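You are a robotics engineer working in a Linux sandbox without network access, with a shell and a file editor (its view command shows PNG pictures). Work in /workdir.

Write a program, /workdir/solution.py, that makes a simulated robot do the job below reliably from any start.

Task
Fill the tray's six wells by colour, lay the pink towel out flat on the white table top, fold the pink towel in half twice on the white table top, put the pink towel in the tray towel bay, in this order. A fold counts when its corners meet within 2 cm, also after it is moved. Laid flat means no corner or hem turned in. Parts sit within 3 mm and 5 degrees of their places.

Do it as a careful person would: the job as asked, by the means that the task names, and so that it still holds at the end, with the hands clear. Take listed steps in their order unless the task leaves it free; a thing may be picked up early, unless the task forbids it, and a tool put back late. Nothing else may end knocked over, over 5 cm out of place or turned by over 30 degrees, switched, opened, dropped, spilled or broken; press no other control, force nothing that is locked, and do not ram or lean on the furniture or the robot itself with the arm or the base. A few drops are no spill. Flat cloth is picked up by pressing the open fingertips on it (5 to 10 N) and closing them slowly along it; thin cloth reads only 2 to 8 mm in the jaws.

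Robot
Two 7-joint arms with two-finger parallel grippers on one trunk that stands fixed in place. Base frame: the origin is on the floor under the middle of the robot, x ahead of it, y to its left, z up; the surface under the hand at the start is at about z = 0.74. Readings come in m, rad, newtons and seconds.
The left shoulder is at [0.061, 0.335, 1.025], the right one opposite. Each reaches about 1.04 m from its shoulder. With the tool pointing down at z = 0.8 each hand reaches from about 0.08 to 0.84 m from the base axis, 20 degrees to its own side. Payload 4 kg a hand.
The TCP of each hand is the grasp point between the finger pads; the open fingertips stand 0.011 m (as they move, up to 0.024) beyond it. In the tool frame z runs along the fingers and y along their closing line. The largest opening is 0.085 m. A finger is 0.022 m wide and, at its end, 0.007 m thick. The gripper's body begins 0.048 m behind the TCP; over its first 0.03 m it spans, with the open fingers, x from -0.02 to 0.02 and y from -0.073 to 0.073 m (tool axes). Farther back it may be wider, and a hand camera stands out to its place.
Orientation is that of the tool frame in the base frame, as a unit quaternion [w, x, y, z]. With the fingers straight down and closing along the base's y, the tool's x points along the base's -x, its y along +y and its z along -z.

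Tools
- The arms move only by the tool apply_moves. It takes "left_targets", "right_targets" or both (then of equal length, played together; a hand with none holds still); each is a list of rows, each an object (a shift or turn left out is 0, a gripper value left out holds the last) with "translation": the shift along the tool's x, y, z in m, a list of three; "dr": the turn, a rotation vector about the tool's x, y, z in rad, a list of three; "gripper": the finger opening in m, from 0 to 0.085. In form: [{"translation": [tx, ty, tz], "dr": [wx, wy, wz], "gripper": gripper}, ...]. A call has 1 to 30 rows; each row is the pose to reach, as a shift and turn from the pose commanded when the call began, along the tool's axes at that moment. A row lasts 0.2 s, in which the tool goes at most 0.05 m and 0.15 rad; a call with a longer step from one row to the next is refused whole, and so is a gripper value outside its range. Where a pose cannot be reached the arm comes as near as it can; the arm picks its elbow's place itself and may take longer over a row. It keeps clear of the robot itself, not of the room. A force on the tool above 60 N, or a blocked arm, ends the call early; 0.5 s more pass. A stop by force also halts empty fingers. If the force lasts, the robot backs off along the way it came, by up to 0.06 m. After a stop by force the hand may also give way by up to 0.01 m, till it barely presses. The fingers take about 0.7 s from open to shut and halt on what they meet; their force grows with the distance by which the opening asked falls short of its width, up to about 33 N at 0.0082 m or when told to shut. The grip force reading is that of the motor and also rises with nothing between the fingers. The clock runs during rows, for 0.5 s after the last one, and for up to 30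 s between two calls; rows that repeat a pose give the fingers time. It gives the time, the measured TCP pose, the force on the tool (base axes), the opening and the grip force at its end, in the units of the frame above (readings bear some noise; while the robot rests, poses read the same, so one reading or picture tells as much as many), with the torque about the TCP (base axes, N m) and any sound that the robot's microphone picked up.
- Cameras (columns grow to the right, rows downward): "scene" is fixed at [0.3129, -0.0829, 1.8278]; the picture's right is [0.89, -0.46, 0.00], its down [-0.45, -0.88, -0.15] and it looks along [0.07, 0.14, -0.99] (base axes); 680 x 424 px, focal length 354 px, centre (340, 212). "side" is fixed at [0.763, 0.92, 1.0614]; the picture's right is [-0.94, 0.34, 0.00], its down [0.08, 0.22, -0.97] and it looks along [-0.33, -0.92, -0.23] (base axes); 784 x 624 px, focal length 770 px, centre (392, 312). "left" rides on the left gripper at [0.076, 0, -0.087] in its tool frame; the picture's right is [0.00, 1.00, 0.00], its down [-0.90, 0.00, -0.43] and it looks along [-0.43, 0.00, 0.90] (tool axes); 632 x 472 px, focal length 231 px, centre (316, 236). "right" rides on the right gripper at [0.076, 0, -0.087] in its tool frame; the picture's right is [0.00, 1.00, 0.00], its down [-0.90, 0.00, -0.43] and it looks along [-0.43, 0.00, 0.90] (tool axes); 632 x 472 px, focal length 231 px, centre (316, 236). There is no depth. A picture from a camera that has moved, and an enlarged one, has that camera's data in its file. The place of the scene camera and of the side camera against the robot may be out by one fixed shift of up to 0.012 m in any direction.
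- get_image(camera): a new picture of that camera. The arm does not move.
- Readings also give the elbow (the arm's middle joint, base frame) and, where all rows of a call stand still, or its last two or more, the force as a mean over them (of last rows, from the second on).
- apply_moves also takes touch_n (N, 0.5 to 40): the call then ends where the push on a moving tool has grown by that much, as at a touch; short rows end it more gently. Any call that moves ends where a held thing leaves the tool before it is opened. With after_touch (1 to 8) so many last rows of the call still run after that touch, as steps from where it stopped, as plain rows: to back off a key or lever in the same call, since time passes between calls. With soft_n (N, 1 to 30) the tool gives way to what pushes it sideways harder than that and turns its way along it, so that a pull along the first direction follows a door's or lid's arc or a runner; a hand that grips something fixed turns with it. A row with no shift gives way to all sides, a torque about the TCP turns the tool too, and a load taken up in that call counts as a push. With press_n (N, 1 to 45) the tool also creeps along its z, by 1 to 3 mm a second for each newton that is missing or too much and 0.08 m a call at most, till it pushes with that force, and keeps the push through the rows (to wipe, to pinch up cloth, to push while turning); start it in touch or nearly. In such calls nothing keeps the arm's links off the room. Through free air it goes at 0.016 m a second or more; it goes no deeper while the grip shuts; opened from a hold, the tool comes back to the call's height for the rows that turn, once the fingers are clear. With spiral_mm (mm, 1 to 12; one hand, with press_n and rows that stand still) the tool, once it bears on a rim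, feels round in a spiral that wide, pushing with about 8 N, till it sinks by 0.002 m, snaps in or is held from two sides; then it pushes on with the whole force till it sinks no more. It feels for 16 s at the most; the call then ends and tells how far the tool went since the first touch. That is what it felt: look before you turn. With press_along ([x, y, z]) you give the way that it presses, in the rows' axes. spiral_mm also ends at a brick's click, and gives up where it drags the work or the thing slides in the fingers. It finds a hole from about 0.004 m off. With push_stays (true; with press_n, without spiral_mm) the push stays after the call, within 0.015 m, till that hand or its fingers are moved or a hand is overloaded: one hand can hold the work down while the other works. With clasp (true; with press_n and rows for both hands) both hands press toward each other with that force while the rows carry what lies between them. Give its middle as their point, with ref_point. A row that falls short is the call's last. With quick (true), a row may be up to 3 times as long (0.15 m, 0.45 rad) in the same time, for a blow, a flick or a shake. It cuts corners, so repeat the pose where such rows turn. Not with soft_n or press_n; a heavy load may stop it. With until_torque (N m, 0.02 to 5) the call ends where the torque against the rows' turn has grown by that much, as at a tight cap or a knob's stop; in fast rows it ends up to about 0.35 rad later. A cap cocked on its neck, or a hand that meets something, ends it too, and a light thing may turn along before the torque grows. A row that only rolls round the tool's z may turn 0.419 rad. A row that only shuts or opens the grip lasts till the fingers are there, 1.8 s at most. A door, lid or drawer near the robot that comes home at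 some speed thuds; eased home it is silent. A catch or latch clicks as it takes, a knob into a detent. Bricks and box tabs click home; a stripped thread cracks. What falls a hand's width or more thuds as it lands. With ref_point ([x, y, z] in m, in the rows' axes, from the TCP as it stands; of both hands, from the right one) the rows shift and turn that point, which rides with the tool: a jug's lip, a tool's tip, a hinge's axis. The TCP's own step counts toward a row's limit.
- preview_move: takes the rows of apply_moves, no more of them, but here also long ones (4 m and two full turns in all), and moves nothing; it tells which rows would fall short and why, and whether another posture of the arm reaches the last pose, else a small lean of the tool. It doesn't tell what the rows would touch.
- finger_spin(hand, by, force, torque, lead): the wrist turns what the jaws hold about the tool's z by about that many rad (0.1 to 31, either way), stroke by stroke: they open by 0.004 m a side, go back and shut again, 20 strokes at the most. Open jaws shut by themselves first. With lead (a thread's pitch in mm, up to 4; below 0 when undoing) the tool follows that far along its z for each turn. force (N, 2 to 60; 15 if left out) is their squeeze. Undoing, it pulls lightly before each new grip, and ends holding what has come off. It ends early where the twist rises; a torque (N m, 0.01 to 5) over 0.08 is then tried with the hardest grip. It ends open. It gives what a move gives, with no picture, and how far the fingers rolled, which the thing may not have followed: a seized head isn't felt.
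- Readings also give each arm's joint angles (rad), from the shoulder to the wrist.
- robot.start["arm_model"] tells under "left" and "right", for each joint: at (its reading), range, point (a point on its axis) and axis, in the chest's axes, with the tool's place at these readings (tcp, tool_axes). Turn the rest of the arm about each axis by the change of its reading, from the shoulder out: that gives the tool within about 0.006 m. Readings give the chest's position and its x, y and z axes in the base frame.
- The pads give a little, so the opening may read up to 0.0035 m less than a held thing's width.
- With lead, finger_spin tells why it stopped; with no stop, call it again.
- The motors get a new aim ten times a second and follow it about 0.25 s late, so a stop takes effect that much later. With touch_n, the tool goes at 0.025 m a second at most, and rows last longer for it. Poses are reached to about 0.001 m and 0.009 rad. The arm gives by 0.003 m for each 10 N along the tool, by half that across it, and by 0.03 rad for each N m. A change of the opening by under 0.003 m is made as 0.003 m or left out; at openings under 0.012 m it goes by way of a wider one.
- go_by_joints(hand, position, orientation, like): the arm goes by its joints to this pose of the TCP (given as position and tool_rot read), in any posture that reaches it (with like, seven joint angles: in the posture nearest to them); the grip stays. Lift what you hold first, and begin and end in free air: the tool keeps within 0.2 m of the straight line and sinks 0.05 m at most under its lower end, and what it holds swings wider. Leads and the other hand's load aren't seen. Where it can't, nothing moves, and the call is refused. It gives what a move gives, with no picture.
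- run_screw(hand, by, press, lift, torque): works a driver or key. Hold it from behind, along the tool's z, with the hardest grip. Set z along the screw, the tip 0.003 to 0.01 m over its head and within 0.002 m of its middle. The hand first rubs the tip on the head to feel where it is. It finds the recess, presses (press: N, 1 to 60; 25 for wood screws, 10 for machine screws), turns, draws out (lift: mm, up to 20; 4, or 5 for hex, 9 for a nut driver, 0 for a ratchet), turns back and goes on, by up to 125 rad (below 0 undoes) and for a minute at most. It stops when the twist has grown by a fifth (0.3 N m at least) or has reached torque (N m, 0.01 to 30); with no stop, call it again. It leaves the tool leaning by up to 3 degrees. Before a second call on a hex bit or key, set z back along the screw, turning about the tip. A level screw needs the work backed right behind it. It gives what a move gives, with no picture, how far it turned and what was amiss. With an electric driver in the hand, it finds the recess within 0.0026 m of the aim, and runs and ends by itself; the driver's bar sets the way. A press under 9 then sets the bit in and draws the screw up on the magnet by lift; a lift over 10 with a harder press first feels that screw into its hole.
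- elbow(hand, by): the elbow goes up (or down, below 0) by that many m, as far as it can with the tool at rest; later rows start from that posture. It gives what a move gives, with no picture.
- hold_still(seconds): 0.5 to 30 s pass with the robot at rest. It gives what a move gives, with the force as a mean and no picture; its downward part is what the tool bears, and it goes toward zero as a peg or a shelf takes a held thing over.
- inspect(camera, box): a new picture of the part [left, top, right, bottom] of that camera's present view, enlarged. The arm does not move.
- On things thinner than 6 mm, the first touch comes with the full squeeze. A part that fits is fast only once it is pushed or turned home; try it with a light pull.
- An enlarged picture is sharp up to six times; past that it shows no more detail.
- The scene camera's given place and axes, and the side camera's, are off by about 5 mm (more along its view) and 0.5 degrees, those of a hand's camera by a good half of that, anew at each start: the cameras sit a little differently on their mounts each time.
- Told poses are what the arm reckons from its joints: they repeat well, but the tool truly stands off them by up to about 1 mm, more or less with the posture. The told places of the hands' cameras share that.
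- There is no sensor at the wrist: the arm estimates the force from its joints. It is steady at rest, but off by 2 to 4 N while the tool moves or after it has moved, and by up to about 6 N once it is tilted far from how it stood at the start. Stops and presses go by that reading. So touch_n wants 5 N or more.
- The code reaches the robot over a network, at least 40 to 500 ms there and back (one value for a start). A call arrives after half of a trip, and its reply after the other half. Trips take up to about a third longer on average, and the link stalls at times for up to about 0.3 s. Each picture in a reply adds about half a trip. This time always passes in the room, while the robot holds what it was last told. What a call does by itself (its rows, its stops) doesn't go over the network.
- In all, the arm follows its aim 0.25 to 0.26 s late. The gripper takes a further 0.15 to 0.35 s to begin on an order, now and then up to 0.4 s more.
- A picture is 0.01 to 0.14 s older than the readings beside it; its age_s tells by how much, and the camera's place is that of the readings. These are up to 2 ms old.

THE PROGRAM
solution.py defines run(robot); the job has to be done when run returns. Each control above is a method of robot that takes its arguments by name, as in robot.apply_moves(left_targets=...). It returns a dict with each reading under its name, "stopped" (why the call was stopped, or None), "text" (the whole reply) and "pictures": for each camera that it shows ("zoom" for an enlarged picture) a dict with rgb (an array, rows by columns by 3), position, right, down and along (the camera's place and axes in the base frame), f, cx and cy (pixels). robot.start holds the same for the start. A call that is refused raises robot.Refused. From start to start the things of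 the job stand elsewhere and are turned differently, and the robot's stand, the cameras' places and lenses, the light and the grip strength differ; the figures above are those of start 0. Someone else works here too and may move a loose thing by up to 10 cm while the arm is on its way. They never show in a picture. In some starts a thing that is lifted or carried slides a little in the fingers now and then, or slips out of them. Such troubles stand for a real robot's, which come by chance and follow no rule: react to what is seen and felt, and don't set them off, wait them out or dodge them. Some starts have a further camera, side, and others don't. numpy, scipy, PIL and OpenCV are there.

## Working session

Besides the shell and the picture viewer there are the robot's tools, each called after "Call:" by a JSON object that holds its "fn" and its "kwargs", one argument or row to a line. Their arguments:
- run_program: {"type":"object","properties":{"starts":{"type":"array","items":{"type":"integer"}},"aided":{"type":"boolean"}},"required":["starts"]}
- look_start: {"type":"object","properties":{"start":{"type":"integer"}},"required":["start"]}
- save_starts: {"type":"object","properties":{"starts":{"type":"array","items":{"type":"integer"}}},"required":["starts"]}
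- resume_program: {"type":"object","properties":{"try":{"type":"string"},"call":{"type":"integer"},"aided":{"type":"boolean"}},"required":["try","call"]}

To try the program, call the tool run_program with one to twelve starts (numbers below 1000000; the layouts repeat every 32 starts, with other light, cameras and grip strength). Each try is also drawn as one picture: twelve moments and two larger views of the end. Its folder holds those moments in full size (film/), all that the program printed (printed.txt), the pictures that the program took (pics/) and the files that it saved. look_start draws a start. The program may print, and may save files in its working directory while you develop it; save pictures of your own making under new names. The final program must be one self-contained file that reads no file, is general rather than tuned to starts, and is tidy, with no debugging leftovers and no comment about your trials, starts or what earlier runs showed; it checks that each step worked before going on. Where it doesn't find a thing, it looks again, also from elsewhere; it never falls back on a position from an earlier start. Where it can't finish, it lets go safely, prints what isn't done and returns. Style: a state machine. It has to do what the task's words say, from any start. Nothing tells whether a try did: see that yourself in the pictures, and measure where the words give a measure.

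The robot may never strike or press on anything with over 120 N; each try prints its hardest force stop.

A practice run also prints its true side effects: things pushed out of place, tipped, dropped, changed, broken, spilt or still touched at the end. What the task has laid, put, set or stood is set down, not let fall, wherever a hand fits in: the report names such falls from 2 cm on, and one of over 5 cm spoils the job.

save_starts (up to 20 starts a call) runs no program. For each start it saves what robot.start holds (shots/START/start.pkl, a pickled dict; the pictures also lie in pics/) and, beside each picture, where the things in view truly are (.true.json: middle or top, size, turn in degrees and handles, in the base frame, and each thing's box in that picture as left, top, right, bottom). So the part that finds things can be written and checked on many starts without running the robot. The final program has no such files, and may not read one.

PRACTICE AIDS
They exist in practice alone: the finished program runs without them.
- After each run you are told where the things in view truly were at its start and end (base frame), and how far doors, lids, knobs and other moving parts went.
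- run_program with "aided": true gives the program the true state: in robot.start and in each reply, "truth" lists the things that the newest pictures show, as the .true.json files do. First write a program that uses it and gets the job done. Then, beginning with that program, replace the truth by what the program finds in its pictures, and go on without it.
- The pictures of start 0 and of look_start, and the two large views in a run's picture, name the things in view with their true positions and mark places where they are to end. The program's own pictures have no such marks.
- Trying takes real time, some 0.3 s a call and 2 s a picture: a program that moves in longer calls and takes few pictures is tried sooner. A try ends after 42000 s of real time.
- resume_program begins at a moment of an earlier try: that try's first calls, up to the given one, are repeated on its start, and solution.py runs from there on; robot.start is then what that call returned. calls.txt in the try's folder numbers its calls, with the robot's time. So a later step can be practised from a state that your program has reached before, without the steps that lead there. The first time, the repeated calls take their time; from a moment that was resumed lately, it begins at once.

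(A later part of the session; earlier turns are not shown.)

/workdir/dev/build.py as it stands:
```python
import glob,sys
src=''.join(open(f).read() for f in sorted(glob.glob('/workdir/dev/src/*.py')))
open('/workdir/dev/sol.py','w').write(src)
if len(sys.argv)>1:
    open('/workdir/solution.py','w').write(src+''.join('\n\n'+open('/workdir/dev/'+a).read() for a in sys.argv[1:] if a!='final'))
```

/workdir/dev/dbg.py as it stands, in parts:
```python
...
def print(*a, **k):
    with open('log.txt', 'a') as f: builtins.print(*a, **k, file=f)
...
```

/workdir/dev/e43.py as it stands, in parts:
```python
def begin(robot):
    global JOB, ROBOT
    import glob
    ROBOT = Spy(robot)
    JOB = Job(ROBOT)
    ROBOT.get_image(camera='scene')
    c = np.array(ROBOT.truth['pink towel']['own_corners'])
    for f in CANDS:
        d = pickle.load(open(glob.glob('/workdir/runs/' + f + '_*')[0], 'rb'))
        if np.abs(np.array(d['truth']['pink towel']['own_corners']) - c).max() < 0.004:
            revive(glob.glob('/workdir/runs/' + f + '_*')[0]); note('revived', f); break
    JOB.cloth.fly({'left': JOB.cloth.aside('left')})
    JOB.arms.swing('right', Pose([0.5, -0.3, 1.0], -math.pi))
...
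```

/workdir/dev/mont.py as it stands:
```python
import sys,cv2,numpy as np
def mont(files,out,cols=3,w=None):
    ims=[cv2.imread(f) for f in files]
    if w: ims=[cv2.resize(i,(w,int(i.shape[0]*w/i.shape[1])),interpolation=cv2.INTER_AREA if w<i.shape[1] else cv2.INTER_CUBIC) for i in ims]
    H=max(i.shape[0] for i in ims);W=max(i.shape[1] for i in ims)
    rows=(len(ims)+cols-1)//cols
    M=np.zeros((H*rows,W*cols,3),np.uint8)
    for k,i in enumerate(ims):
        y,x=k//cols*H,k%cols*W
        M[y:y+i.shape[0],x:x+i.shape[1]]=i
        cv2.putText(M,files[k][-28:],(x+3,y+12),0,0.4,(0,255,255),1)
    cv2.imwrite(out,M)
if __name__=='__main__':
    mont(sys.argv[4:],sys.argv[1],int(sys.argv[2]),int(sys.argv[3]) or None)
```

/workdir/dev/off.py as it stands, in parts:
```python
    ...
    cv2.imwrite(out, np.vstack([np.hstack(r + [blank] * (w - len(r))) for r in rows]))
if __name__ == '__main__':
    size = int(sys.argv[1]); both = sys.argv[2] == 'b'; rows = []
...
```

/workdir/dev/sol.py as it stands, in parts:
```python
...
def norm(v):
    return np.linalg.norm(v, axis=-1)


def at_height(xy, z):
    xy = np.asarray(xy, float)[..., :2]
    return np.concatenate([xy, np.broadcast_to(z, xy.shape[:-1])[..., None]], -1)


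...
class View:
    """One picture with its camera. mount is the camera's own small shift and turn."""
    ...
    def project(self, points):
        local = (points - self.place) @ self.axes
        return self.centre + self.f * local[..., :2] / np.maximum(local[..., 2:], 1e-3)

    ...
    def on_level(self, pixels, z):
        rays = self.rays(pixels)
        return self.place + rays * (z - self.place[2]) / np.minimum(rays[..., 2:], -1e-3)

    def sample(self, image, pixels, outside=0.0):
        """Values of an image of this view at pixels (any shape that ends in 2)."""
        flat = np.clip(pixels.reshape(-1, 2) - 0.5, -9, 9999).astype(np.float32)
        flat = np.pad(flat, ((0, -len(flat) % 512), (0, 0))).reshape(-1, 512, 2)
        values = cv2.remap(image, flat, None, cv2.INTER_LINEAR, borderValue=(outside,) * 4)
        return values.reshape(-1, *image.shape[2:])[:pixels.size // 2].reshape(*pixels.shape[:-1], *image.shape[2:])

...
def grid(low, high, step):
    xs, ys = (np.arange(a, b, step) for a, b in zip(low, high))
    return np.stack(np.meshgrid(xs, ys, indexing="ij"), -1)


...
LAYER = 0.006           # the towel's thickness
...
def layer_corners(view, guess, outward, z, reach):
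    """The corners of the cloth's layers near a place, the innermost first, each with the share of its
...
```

Call:
{"fn": "resume_program", "kwargs": {
  "try": "053_start5",
  "call": 307,
  "aided": true
}}

```text
start 5: the program ran to its end; ended at 509 s after 50 calls; force stops 0; side effects: none; picture: runs/059_start5/film.png
truly, at the start (base frame, m): green mask cup middle [0.543, 0.45, 0.763], turned 83.0 degrees; orange scrub pot middle [0.578, 0.367, 0.765], turned -115.0 degrees; blue toner flask middle [0.578, 0.236, 0.783], turned 80.0 degrees; black charcoal tub middle [0.567, 0.003, 0.766], turned 43.0 degrees; red balm stick middle [0.704, 0.155, 0.771], turned -126.0 degrees; purple face roller middle [0.61, 0.452, 0.796], turned -130.0 degrees; pink towel middle [0.78, 0.25, 0.759], its own corners [[0.798, 0.26, 0.743], [0.884, 0.192, 0.748], [0.644, 0.157, 0.743], [0.786, 0.38, 0.743]], 38% lying open; white table top top [0.608, -0.206, 0.74], turned 90.0 degrees; tray towel bay top [0.39, 0.275, 0.745], turned 90.0 degrees; facial tray middle [0.39, 0.319, 0.752], turned -90.0 degrees; roller holder middle [0.648, 0.444, 0.753], turned -90.0 degrees
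truly, at the end (base frame, m): green mask cup middle [0.464, 0.424, 0.768], turned 82.0 degrees; orange scrub pot middle [0.402, 0.443, 0.77], turned -116.0 degrees; blue toner flask middle [0.36, 0.401, 0.788], turned 65.0 degrees; black charcoal tub middle [0.305, 0.416, 0.771], turned 103.0 degrees; red balm stick middle [0.342, 0.449, 0.776], turned -19.0 degrees; purple face roller middle [0.412, 0.394, 0.801], turned -165.0 degrees; pink towel middle [0.454, 0.14, 0.77], its own corners [[0.525, 0.122, 0.748], [0.528, 0.118, 0.759], [0.544, 0.045, 0.744], [0.486, 0.119, 0.747]], 25% lying open; white table top top [0.608, -0.206, 0.74], turned 90.0 degrees; tray towel bay top [0.39, 0.275, 0.745], turned 90.0 degrees; facial tray middle [0.39, 0.319, 0.752], turned -90.0 degrees; folded grey t-shirt middle [0.462, -0.74, 0.769], turned -89.0 degrees; folded grey t-shirt middle [0.479, -0.735, 0.749], turned -91.0 degrees; roller holder middle [0.648, 0.444, 0.753], turned -90.0 degrees
```

Call:
{"fn": "resume_program", "kwargs": {
  "try": "053_start5",
  "call": 307,
  "aided": true
}}

```text
start 5: the program ran to its end; ended at 517 s after 51 calls; force stops 0; side effects: none; picture: runs/060_start5/film.png
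truly, at the start (base frame, m): green mask cup middle [0.543, 0.45, 0.763], turned 83.0 degrees; orange scrub pot middle [0.578, 0.367, 0.765], turned -115.0 degrees; blue toner flask middle [0.578, 0.236, 0.783], turned 80.0 degrees; black charcoal tub middle [0.567, 0.003, 0.766], turned 43.0 degrees; red balm stick middle [0.704, 0.155, 0.771], turned -126.0 degrees; purple face roller middle [0.61, 0.452, 0.796], turned -130.0 degrees; pink towel middle [0.78, 0.25, 0.759], its own corners [[0.798, 0.26, 0.743], [0.884, 0.192, 0.748], [0.644, 0.157, 0.743], [0.786, 0.38, 0.743]], 38% lying open; white table top top [0.608, -0.206, 0.74], turned 90.0 degrees; tray towel bay top [0.39, 0.275, 0.745], turned 90.0 degrees; facial tray middle [0.39, 0.319, 0.752], turned -90.0 degrees; roller holder middle [0.648, 0.444, 0.753], turned -90.0 degrees
truly, at the end (base frame, m): green mask cup middle [0.464, 0.424, 0.768], turned 82.0 degrees; orange scrub pot middle [0.402, 0.443, 0.77], turned -116.0 degrees; blue toner flask middle [0.36, 0.401, 0.788], turned 65.0 degrees; black charcoal tub middle [0.305, 0.416, 0.771], turned 103.0 degrees; red balm stick middle [0.342, 0.449, 0.776], turned -19.0 degrees; purple face roller middle [0.412, 0.394, 0.801], turned -165.0 degrees; pink towel middle [0.524, 0.228, 0.769], its own corners [[0.596, 0.274, 0.774], [0.57, 0.312, 0.776], [0.581, 0.262, 0.766], [0.587, 0.259, 0.774]], 22% lying open; white table top top [0.608, -0.206, 0.74], turned 90.0 degrees; tray towel bay top [0.39, 0.275, 0.745], turned 90.0 degrees; facial tray middle [0.39, 0.319, 0.752], turned -90.0 degrees; folded grey t-shirt middle [0.462, -0.74, 0.769], turned -89.0 degrees; folded grey t-shirt middle [0.479, -0.735, 0.749], turned -91.0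 degrees; roller holder middle [0.648, 0.444, 0.753], turned -90.0 degrees
```

Call:
{"fn": "resume_program", "kwargs": {
  "try": "053_start5",
  "call": 307,
  "aided": true
}}

```text
start 5: the program ran to its end; ended at 508 s after 51 calls; force stops 0; side effects: none; picture: runs/061_start5/film.png
truly, at the start (base frame, m): green mask cup middle [0.543, 0.45, 0.763], turned 83.0 degrees; orange scrub pot middle [0.578, 0.367, 0.765], turned -115.0 degrees; blue toner flask middle [0.578, 0.236, 0.783], turned 80.0 degrees; black charcoal tub middle [0.567, 0.003, 0.766], turned 43.0 degrees; red balm stick middle [0.704, 0.155, 0.771], turned -126.0 degrees; purple face roller middle [0.61, 0.452, 0.796], turned -130.0 degrees; pink towel middle [0.78, 0.25, 0.759], its own corners [[0.798, 0.26, 0.743], [0.884, 0.192, 0.748], [0.644, 0.157, 0.743], [0.786, 0.38, 0.743]], 38% lying open; white table top top [0.608, -0.206, 0.74], turned 90.0 degrees; tray towel bay top [0.39, 0.275, 0.745], turned 90.0 degrees; facial tray middle [0.39, 0.319, 0.752], turned -90.0 degrees; roller holder middle [0.648, 0.444, 0.753], turned -90.0 degrees
truly, at the end (base frame, m): green mask cup middle [0.464, 0.424, 0.768], turned 82.0 degrees; orange scrub pot middle [0.402, 0.443, 0.77], turned -116.0 degrees; blue toner flask middle [0.36, 0.401, 0.788], turned 65.0 degrees; black charcoal tub middle [0.305, 0.416, 0.771], turned 103.0 degrees; red balm stick middle [0.342, 0.449, 0.776], turned -19.0 degrees; purple face roller middle [0.412, 0.394, 0.801], turned -165.0 degrees; pink towel middle [0.467, 0.079, 0.76], its own corners [[0.537, 0.041, 0.758], [0.535, 0.048, 0.766], [0.547, -0.016, 0.744], [0.496, 0.034, 0.749]], 26% lying open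; white table top top [0.608, -0.206, 0.74], turned 90.0 degrees; tray towel bay top [0.39, 0.275, 0.745], turned 90.0 degrees; facial tray middle [0.39, 0.319, 0.752], turned -90.0 degrees; folded grey t-shirt middle [0.462, -0.74, 0.769], turned -89.0 degrees; folded grey t-shirt middle [0.479, -0.735, 0.749], turned -91.0 degrees; roller holder middle [0.648, 0.444, 0.753], turned -90.0 degrees
```

```bash
cd /workdir/dev; cat last.sh; bash last.sh 3
```

```text
# usage: last.sh N [pattern] [cols] : logs of the last N runs + montage of their s*.png
cd /workdir/runs; ds=$(ls -d [0-9]*_start* | sort | tail -$1); for d in $ds; do grep -E "${2:-VARIANT|RESULT| w |down|Trace|STOP|REACH}" $d/log.txt | cut -c10-150; tail -3 $d/printed.txt 2>/dev/null| grep -i "error\|Setback"; done
python3 ../dev/mont.py ../dev/m1.png ${3:-4} ${4:-330} $(for d in $ds; do ls $d/s*.png; done)
VARIANT 0 (0, 0, 0, 0.058)
w 0.0099
down     GAP 109 dR [-98. -47.] dL [9. 5.] mean [-48.  11.] z [4, 7, 20, 32] at [ 82. 576.]
RESULT   GAP 106 dR [-96. -44.] dL [5. 2.] mean [-41.  18.] z [4, 8, 11, 24] at [ 86. 581.]
w 0.0128
down     GAP 115 dR [-92. -69.] dL [3. 1.] mean [-32.   2.] z [4, 7, 11, 27] at [-16. 523.]
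RESULT   GAP 106 dR [-83. -66.] dL [ 1. -5.] mean [-38.   8.] z [4, 10, 9, 22] at [-15. 528.]
w 0.0128
down     GAP 102 dR [-79. -64.] dL [ 1. -4.] mean [-41.   7.] z [4, 11, 21, 35] at [-105.  515.]
RESULT   GAP 94 dR [-74. -58.] dL [-4. -3.] mean [-38.  11.] z [4, 7, 8, 19] at [-101.  521.]
VARIANT 1 (0.5, 0, 0, 0.058)
w 0.0112
down     GAP 16 dR [15. -4.] dL [10.  8.] mean [-2.  6.] z [26, 29, 39, 44] at [-15. 597.]
RESULT   GAP 27 dR [12.  2.] dL [11.  4.] mean [11. 11.] z [25, 25, 27, 42] at [-12. 604.]
w 0.0125
down     GAP 28 dR [17.  2.] dL [ 4. 19.] mean [16. -1.] z [23, 28, 33, 52] at [-226.  578.]
RESULT   GAP 26 dR [11.  8.] dL [20. 17.] mean [-7.  3.] z [25, 33, 41, 45] at [-247.  581.]
w 0.0
down     GAP 56 dR [3. 6.] dL [38. 26.] mean [-32.  -1.] z [26, 34, 34, 36] at [-277.  583.]
RESULT   GAP 56 dR [3. 6.] dL [38. 26.] mean [-32.  -1.] z [26, 34, 34, 36] at [-277.  583.]
VARIANT 2 (0, 0.012, 5, 0.045)
w 0.0093
down     GAP 91 dR [-78. -46.] dL [10.  5.] mean [-43.   7.] z [4, 8, 20, 33] at [ 97. 579.]
RESULT   GAP 90 dR [-77. -46.] dL [7. 2.] mean [-37.  13.] z [4, 8, 14, 25] at [101. 582.]
w 0.0122
down     GAP 93 dR [-67. -64.] dL [5. 8.] mean [-42.   1.] z [4, 12, 26, 31] at [ 24. 542.]
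RESULT   GAP 77 dR [-46. -62.] dL [5. 4.] mean [-34.   3.] z [4, 14, 22, 31] at [ 39. 544.]
w 0.0125
down     GAP 81 dR [-60. -54.] dL [6. 8.] mean [-37.   8.] z [4, 15, 26, 32] at [-33. 524.]
RESULT   GAP 71 dR [-50. -51.] dL [7. 2.] mean [-36.  14.] z [4, 9, 18, 26] at [-27. 529.]
```

```bash
cd /workdir/runs; for d in 059 060 061; do grep -E "VARIANT|before|pinched|top| w " ${d}_start5/log.txt | cut -c10-150 | head -5; done; ls 059_start5
```

```text
before   GAP 16 dR [10.  0.] dL [10.  6.] mean [5. 3.] z [3, 7, 15, 22] at [177. 611.]
VARIANT 0 (0, 0, 0, 0.058)
pinched {'right': 0.0099} {'right': np.float64(-0.2)}
w 0.0099
pinched  GAP 11 dR [10. -3.] dL [9. 7.] mean [ 1. -1.] z [3, 6, 15, 21] at [173. 606.]
before   GAP 16 dR [10.  0.] dL [10.  6.] mean [5. 3.] z [3, 7, 15, 22] at [177. 611.]
VARIANT 1 (0.5, 0, 0, 0.058)
pinched {'right': 0.0112} {'right': np.float64(-0.1)}
w 0.0112
pinched  GAP 11 dR [10. -2.] dL [7. 9.] mean [ 2. -0.] z [3, 6, 16, 21] at [173. 607.]
before   GAP 16 dR [10.  0.] dL [10.  6.] mean [5. 3.] z [3, 7, 15, 22] at [177. 611.]
VARIANT 2 (0, 0.012, 5, 0.045)
pinched {'right': 0.0093} {'right': np.float64(-0.8)}
w 0.0093
pinched  GAP 12 dR [10. -4.] dL [10.  7.] mean [ 0. -2.] z [3, 6, 15, 24] at [174. 604.]
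calls.txt
film
film.png
log.txt
pics
printed.txt
s020_end.png
s035_end.png
s050_end.png
solution.py
```

View /workdir/dev/m1.png

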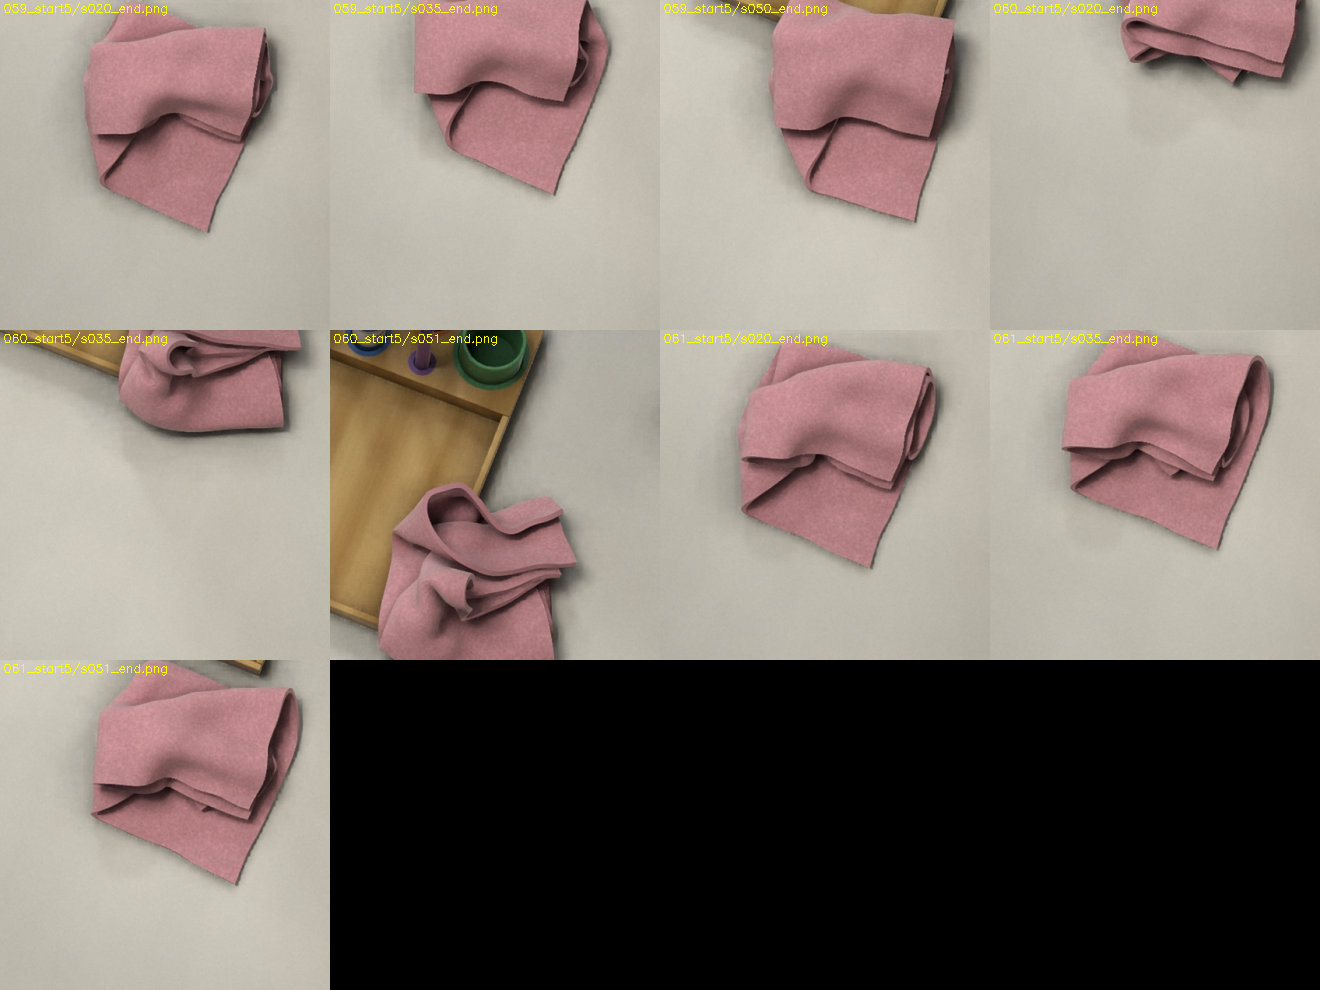

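```bash
cd /workdir/dev
cat > c1.py <<'EOT'
import sys, glob, pickle, importlib
from sol import *
import sol
np.set_printoptions(precision=1, suppress=True, linewidth=200)
def load(f):
    d = pickle.load(open(f, 'rb')); p = d['views'][0]
    v = View(p, p['white']); v.hidden = np.unpackbits(p['hidden'])[:v.height * v.width].reshape(v.height, v.width) * np.uint8(255)
    d['view'] = v
    oc = np.array(d['truth']['pink towel']['own_corners']); d['T'] = {k: oc[i] for k, i in d['ids'].items()}
    return d
def tile(d, marks, half=0.04, px=0.00033):
    v, z = d['view'], 0.74 + d['layers'] * LAYER
    off = grid((-half,) * 2, (half,) * 2, px)
    im = v.sample(v.rgb, v.project(at_height(d['guess'] + off @ d['outward'], z)))
    im = np.ascontiguousarray(np.clip(im * 255 / np.percentile(im, 99.5), 0, 255).astype(np.uint8)[..., ::-1])
    def P(xyz):
        xy = v.on_level(v.project(np.asarray(xyz)), z)[:2] if len(xyz) == 3 else xyz
        o = (d['outward'] @ (xy - d['guess']) + half) / px; return int(o[1]), int(o[0])
    for k, t in d['T'].items():
        cv2.circle(im, P(t), 2, (0, 255, 0), -1); cv2.putText(im, k, P(t), 0, 0.35, (0, 255, 0), 1)
    for n, (xy, s) in enumerate(marks):
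        cv2.drawMarker(im, P(xy), (255, 0, 0), cv2.MARKER_CROSS, 7); cv2.putText(im, '%d:%.2f' % (n, s), (P(xy)[0] - 45, P(xy)[1] - 3), 0, 0.35, (255, 255, 0), 1)
    return im
def sheet(tiles, out, cols=6):
    tiles = tiles + [np.zeros_like(tiles[0])] * (-len(tiles) % cols)
    cv2.imwrite(out, np.vstack([np.hstack(tiles[i:i + cols]) for i in range(0, len(tiles), cols)]))
if __name__ == '__main__':
    fs = sorted(sum([glob.glob(p + '/k*_corner.pkl') for p in sys.argv[2:]], [])); tiles = []; errs = []
    for f in fs:
        d = load(f); L = d['layers']
        if sys.argv[1] == '4' and L != 4: continue
        true = d['T']['Bl' if L == 4 else 'BT'[L - 1] + ('l' if d['outward'][0][1] > 0 else 'r')]
        c = layer_corners(d['view'], d['guess'], d['outward'], 0.74 + L * LAYER, d['reach'])
        good = [x for x, s in c if s > 0.75]
        e = norm(good[0] - true[:2]) if good else 1
        errs.append(e)
        if e > 0.007 or sys.argv[1] == '4':
            im = tile(d, c); cv2.putText(im, f.split('start')[1][:7] + ' L%d z%.0f' % (L, true[2] * 1000 - 740), (2, 10), 0, 0.4, (255, 255, 255), 1); tiles.append(im)
    errs = np.array(errs); print(len(errs), 'miss', (errs > 0.007).sum(), 'none', (errs == 1).sum(), 'median', np.median(errs) * 1000)
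    sheet(tiles[:30], 'm1.png')
EOT
python3 build.py; python3 c1.py miss '../runs/053_*'
```

```text
229 miss 23 none 14 median 2.228392052047437
```

View /workdir/dev/m1.png

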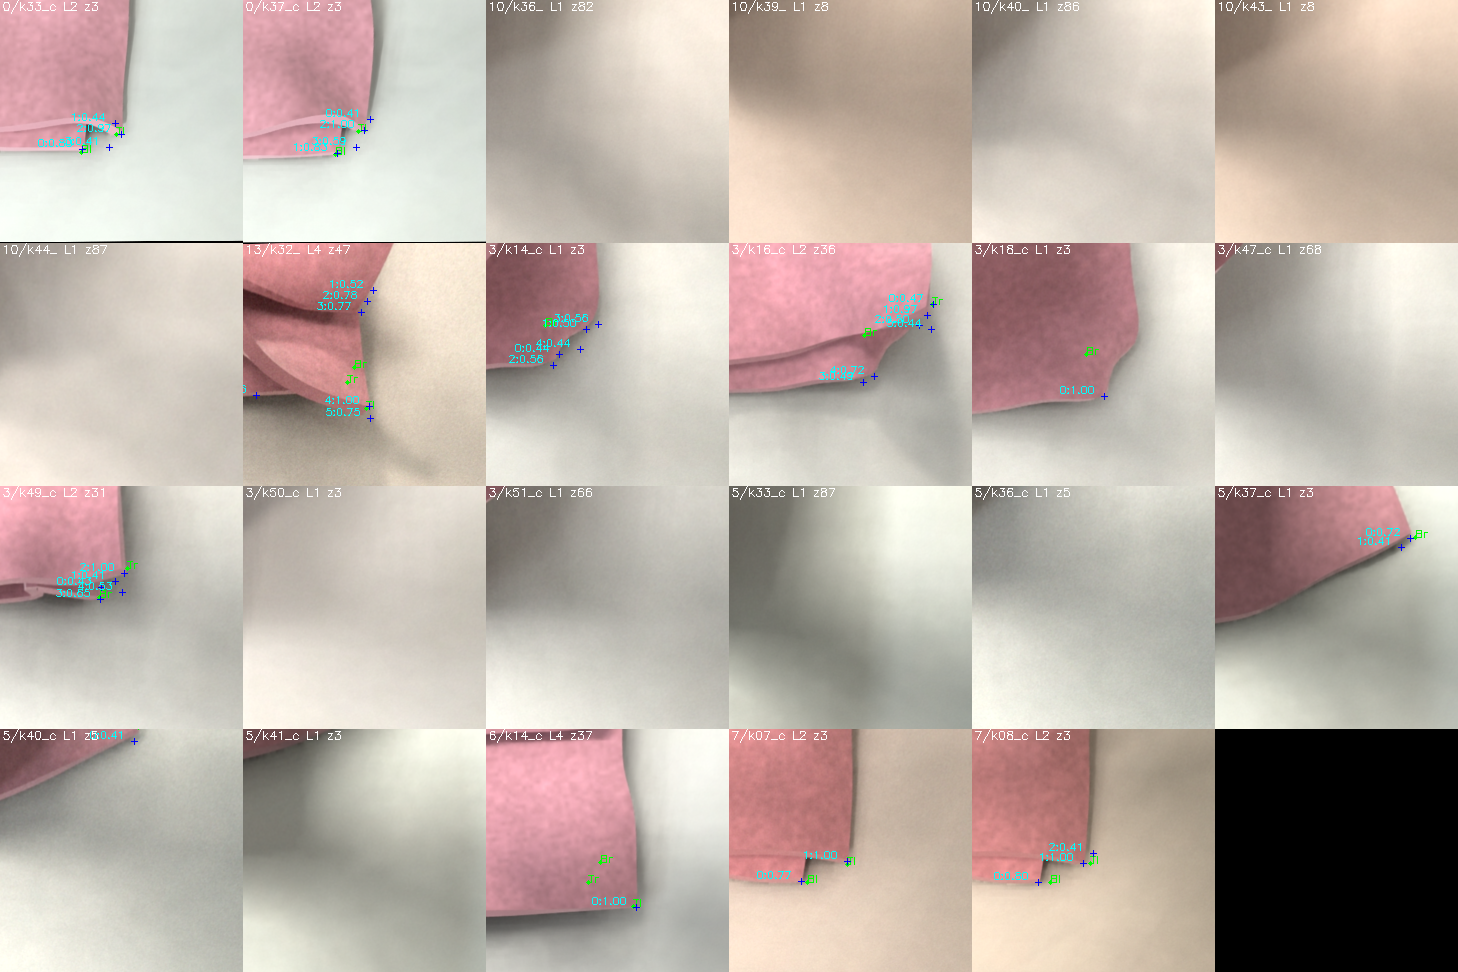

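```bash
cd /workdir/runs; python3 - <<'EOT'
import re,glob,numpy as np
np.set_printoptions(precision=0,suppress=True,linewidth=200)
def tl(l):
    t=l.split(); return {t[i]:np.array(t[i+1:i+4],float) for i in range(3,19,4)}, l.split('|')[1].split()
rows=[]
for f in sorted(glob.glob('053_*/log.txt')):
    L=open(f).read().split('\n'); last={}; n=0
    for i,l in enumerate(L):
        if '== first fold' in l: n=0
        if 'TELL pinched1' in l:
            n+=1
            c,w=tl(l)
            hooks=[x for x in L[i:i+14] if 'HOOK' in x and ' 1 true' in x]
            z={x.split()[1]:float(x.split(' z ')[1].split()[0])*1000-740 for x in hooks}
            for h,k,s,ww in (('left','l',1,w[2]),('right','r',-1,w[5])):
                d=c['T'+k]-c['B'+k]
                rows.append((f[9:11],n,h,s*d[1],d[0],ww,z.get(h,-1)))
for r in rows:
    if r[6]>15 or r[6]<0 or r[4]<3 and r[1]==1: print(*r)
a=np.array([(r[3],r[4],float(r[5][1:]),r[6],r[1]) for r in rows]); ok=(a[:,3]<15)&(a[:,3]>0)
print(len(a),ok.sum()); print('ok widths',np.sort(a[ok,2]*10)); print('ok overhang first',np.sort(a[ok&(a[:,4]==1),1])); print('ok overhang later',np.sort(a[ok&(a[:,4]>1),1]))
EOT
```

```text
0/ 1 left -7.0 -1.0 w3.5 5.0
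0/ 1 right 3.0 1.0 w2.7 3.0
1/ 1 left 2.0 -1.0 w2.7 3.0
1/ 1 right -5.0 -4.0 w2.7 9.0
1/ 1 left -9.0 -9.0 w2.7 6.0
1/ 1 right -0.0 -13.0 w2.7 3.0
10 1 left -20.0 -2.0 w2.9 10.0
10 1 right 10.0 -6.0 w3.1 10.0
10 1 left -1.0 -8.0 w2.3 8.0
10 1 right -8.0 -7.0 w2.9 6.0
10 2 right 14.0 -1.0 w3.6 82.0
10 3 right 8.0 -2.0 w3.9 86.0
10 4 right 9.0 -5.0 w3.9 87.0
10 1 left 2.0 -11.0 w2.3 8.0
10 1 right -4.0 -10.0 w2.9 4.0
11 1 left -1.0 -3.0 w2.9 7.0
11 1 right -5.0 -12.0 w3.1 3.0
12 1 left -9.0 -4.0 w2.5 5.0
12 1 right -2.0 -1.0 w3.5 10.0
13 1 left -9.0 -7.0 w3.1 7.0
13 1 right -0.0 -7.0 w3.9 6.0
13 1 left -7.0 -9.0 w3.5 3.0
13 1 right -3.0 -11.0 w3.1 3.0
13 1 left 2.0 -7.0 w2.7 9.0
13 1 right -7.0 -10.0 w2.7 3.0
2/ 1 left -4.0 -8.0 w2.9 9.0
2/ 1 right -7.0 -10.0 w4.8 3.0
2/ 1 left -3.0 -6.0 w3.2 9.0
2/ 1 right -1.0 -16.0 w4.0 3.0
3/ 1 left -4.0 -9.0 w3.2 3.0
3/ 1 left -7.0 -3.0 w2.9 3.0
3/ 1 right 2.0 -11.0 w2.9 3.0
3/ 3 right 21.0 -17.0 w4.8 68.0
3/ 4 right 15.0 -19.0 w4.3 66.0
3/ 1 left -8.0 -10.0 w2.4 3.0
3/ 1 right -3.0 -9.0 w3.2 3.0
5/ 1 left -5.0 -5.0 w2.9 3.0
5/ 1 right 4.0 -17.0 w2.9 4.0
5/ 1 left 3.0 -7.0 w2.6 6.0
5/ 1 right -3.0 -12.0 w2.9 9.0
5/ 2 right 11.0 0.0 w4.5 87.0
5/ 1 left -1.0 -8.0 w2.9 5.0
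5/ 1 right 4.0 -15.0 w3.2 3.0
6/ 1 left -6.0 -8.0 w3.2 10.0
6/ 1 right -8.0 -3.0 w2.8 3.0
6/ 1 left 1.0 -13.0 w3.6 10.0
6/ 1 right -2.0 -7.0 w3.2 3.0
6/ 1 left -8.0 -8.0 w4.0 9.0
6/ 1 right -3.0 -10.0 w2.8 5.0
7/ 1 left -15.0 0.0 w2.9 6.0
7/ 1 right 2.0 -10.0 w3.1 3.0
72 66
ok widths [23. 23. 23. 23. 23. 23. 23. 24. 25. 26. 26. 27. 27. 27. 27. 27. 27. 27. 27. 28. 28. 29. 29. 29. 29. 29. 29. 29. 29. 29. 29. 29. 29. 29. 29. 29. 29. 29. 29. 31. 31. 31. 31. 31. 32. 32. 32. 32. 32.
 32. 32. 32. 32. 32. 35. 35. 35. 36. 36. 39. 40. 40. 40. 41. 43. 48.]
ok overhang first [-17. -16. -15. -13. -13. -12. -12. -11. -11. -11. -10. -10. -10. -10. -10. -10.  -9.  -9.  -9.  -9.  -8.  -8.  -8.  -8.  -8.  -7.  -7.  -7.  -7.  -7.  -7.  -6.  -6.  -5.  -4.  -4.  -3.  -3.  -3.
  -2.  -1.  -1.  -1.   0.   1.   3.   4.  11.]
ok overhang later [-40. -38. -34. -29. -24. -23. -19. -15. -15. -15.  -9.  -9.  -9.  -6.  -2.   4.   8.  37.]
```

```bash
cd /workdir/dev; python3 c1.py 4 '../runs/053_*' '../runs/05[12]_*'
```

```text
15 miss 2 none 0 median 2.242566184857033
```

View /workdir/dev/m1.png

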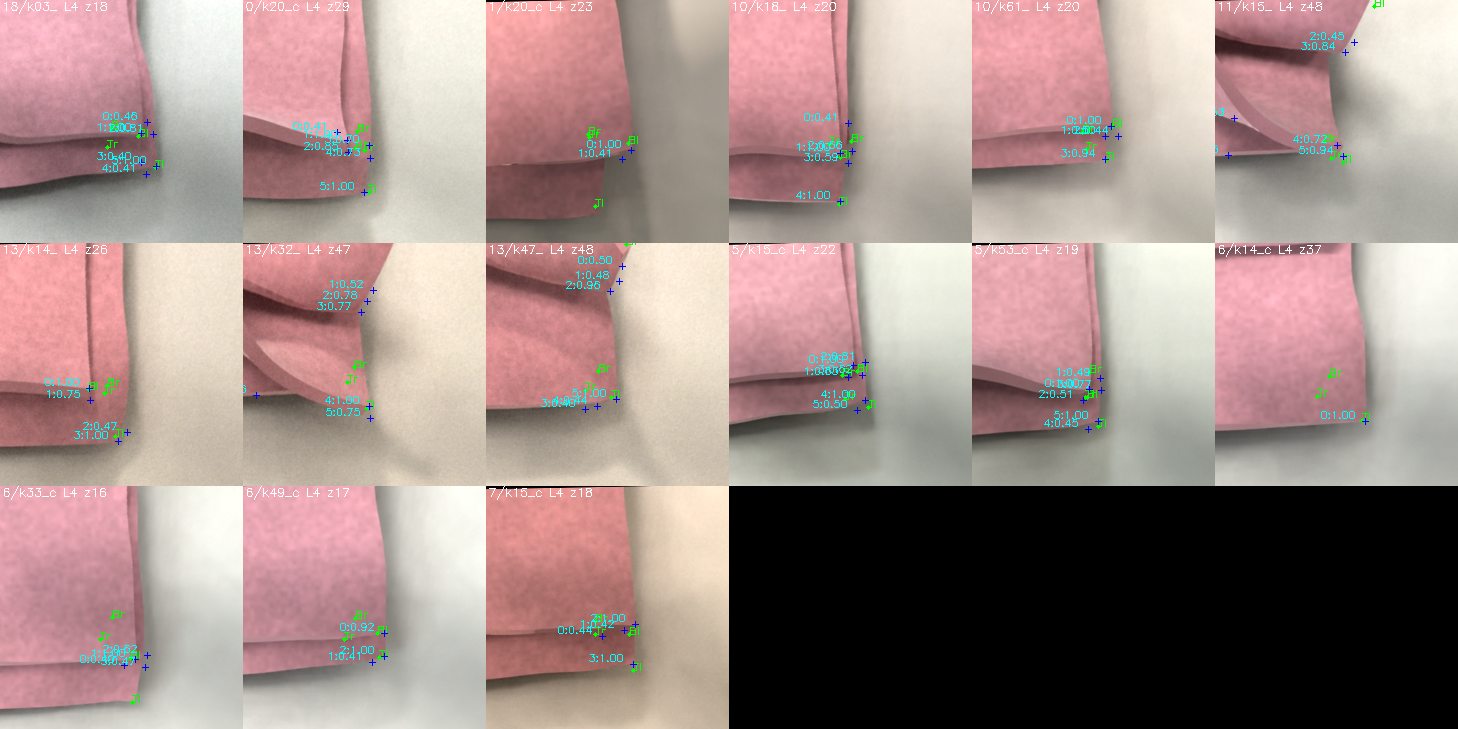

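```bash
cd /workdir/runs; grep -h "packet?" 053_*/log.txt | sed 's/np.float64//g' | python3 -c "
import sys,re
for l in sys.stdin: print(' '.join('%.2f'%float(x) if float(x)<1 else '%.0f'%float(x) for x in re.findall(r'[\d.]+(?:e-?\d+)?',l.split('packet?')[1])))"; cat ../dev/t16.py; cd ../dev; python3 t16.py '../runs/053_*'
```

```text
159 163 165 155 9 2 1.00 0.17 0.01 0.00
177 157 167 151 10 0.86 0.98 0.00 0.00 0.00
172 158 158 159 7 4 0.99 0.22 0.01 0.00
169 155 150 159 4 0.43 0.97 0.13 0.00 0.00
171 162 144 156 4 7 0.91 0.49 0.27 0.12
160 162 156 159 9 0.00 0.98 0.19 0.02 0.00
168 161 139 160 3 7 0.89 0.53 0.19 0.12
166 162 143 161 6 3 0.84 0.42 0.16 0.11
168 154 159 157 8 0.14 1.00 0.20 0.03 0.00
169 154 162 151 8 0.06 0.99 0.24 0.00 0.00
168 158 141 168 17 0.73 0.78 0.25 0.11 0.05
174 158 170 149 12 1 0.99 0.09 0.04 0.00
168 159 166 155 11 1 0.97 0.19 0.00 0.00
170 160 167 151 14 0.82 1.00 0.13 0.03 0.00
from off import *
ims=[]
for run in sorted(glob.glob(sys.argv[1])):
    fs=sorted(glob.glob(run+'/k*.pkl'),key=lambda f:int(f.split('/k')[-1].split('_')[0]))
    for i,f in enumerate(fs):
        if 'corner' in f and pickle.load(open(f,'rb'))['layers']==4 and i+1<len(fs):
            d=load(fs[i+1]); v=d['views'][0]; c=np.array(d['truth']['pink towel']['own_corners']); m=d['folder']['stack']+[-0.06,0.06]
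            places=grid(m-0.12,m+0.12,0.24/300)[:300,:300]
            rgb=v.sample(v.rgb,v.project(at_height(places,0.76)))[...,::-1]
            rgb=np.ascontiguousarray(np.clip(rgb*200/v.white[::-1],0,255).astype(np.uint8)[::-1,::-1])
            for k,j in d['ids'].items():
                q=(m+0.12-v.on_level(v.project(c[j]),0.76)[:2])*300/0.24; cv2.circle(rgb,(int(q[1]),int(q[0])),2,dict(Bl=(0,0,255),Tl=(0,160,0),Br=(255,0,0),Tr=(0,0,0))[k],-1)
            cv2.putText(rgb,run.split('start')[1]+' '+fs[i+1].split('/')[-1][:4]+' c%d'%d['call'],(4,14),0,.5,(0,0,0),1); ims.append(rgb)
sheet([ims[i:i+5] for i in range(0,len(ims),5)])
```

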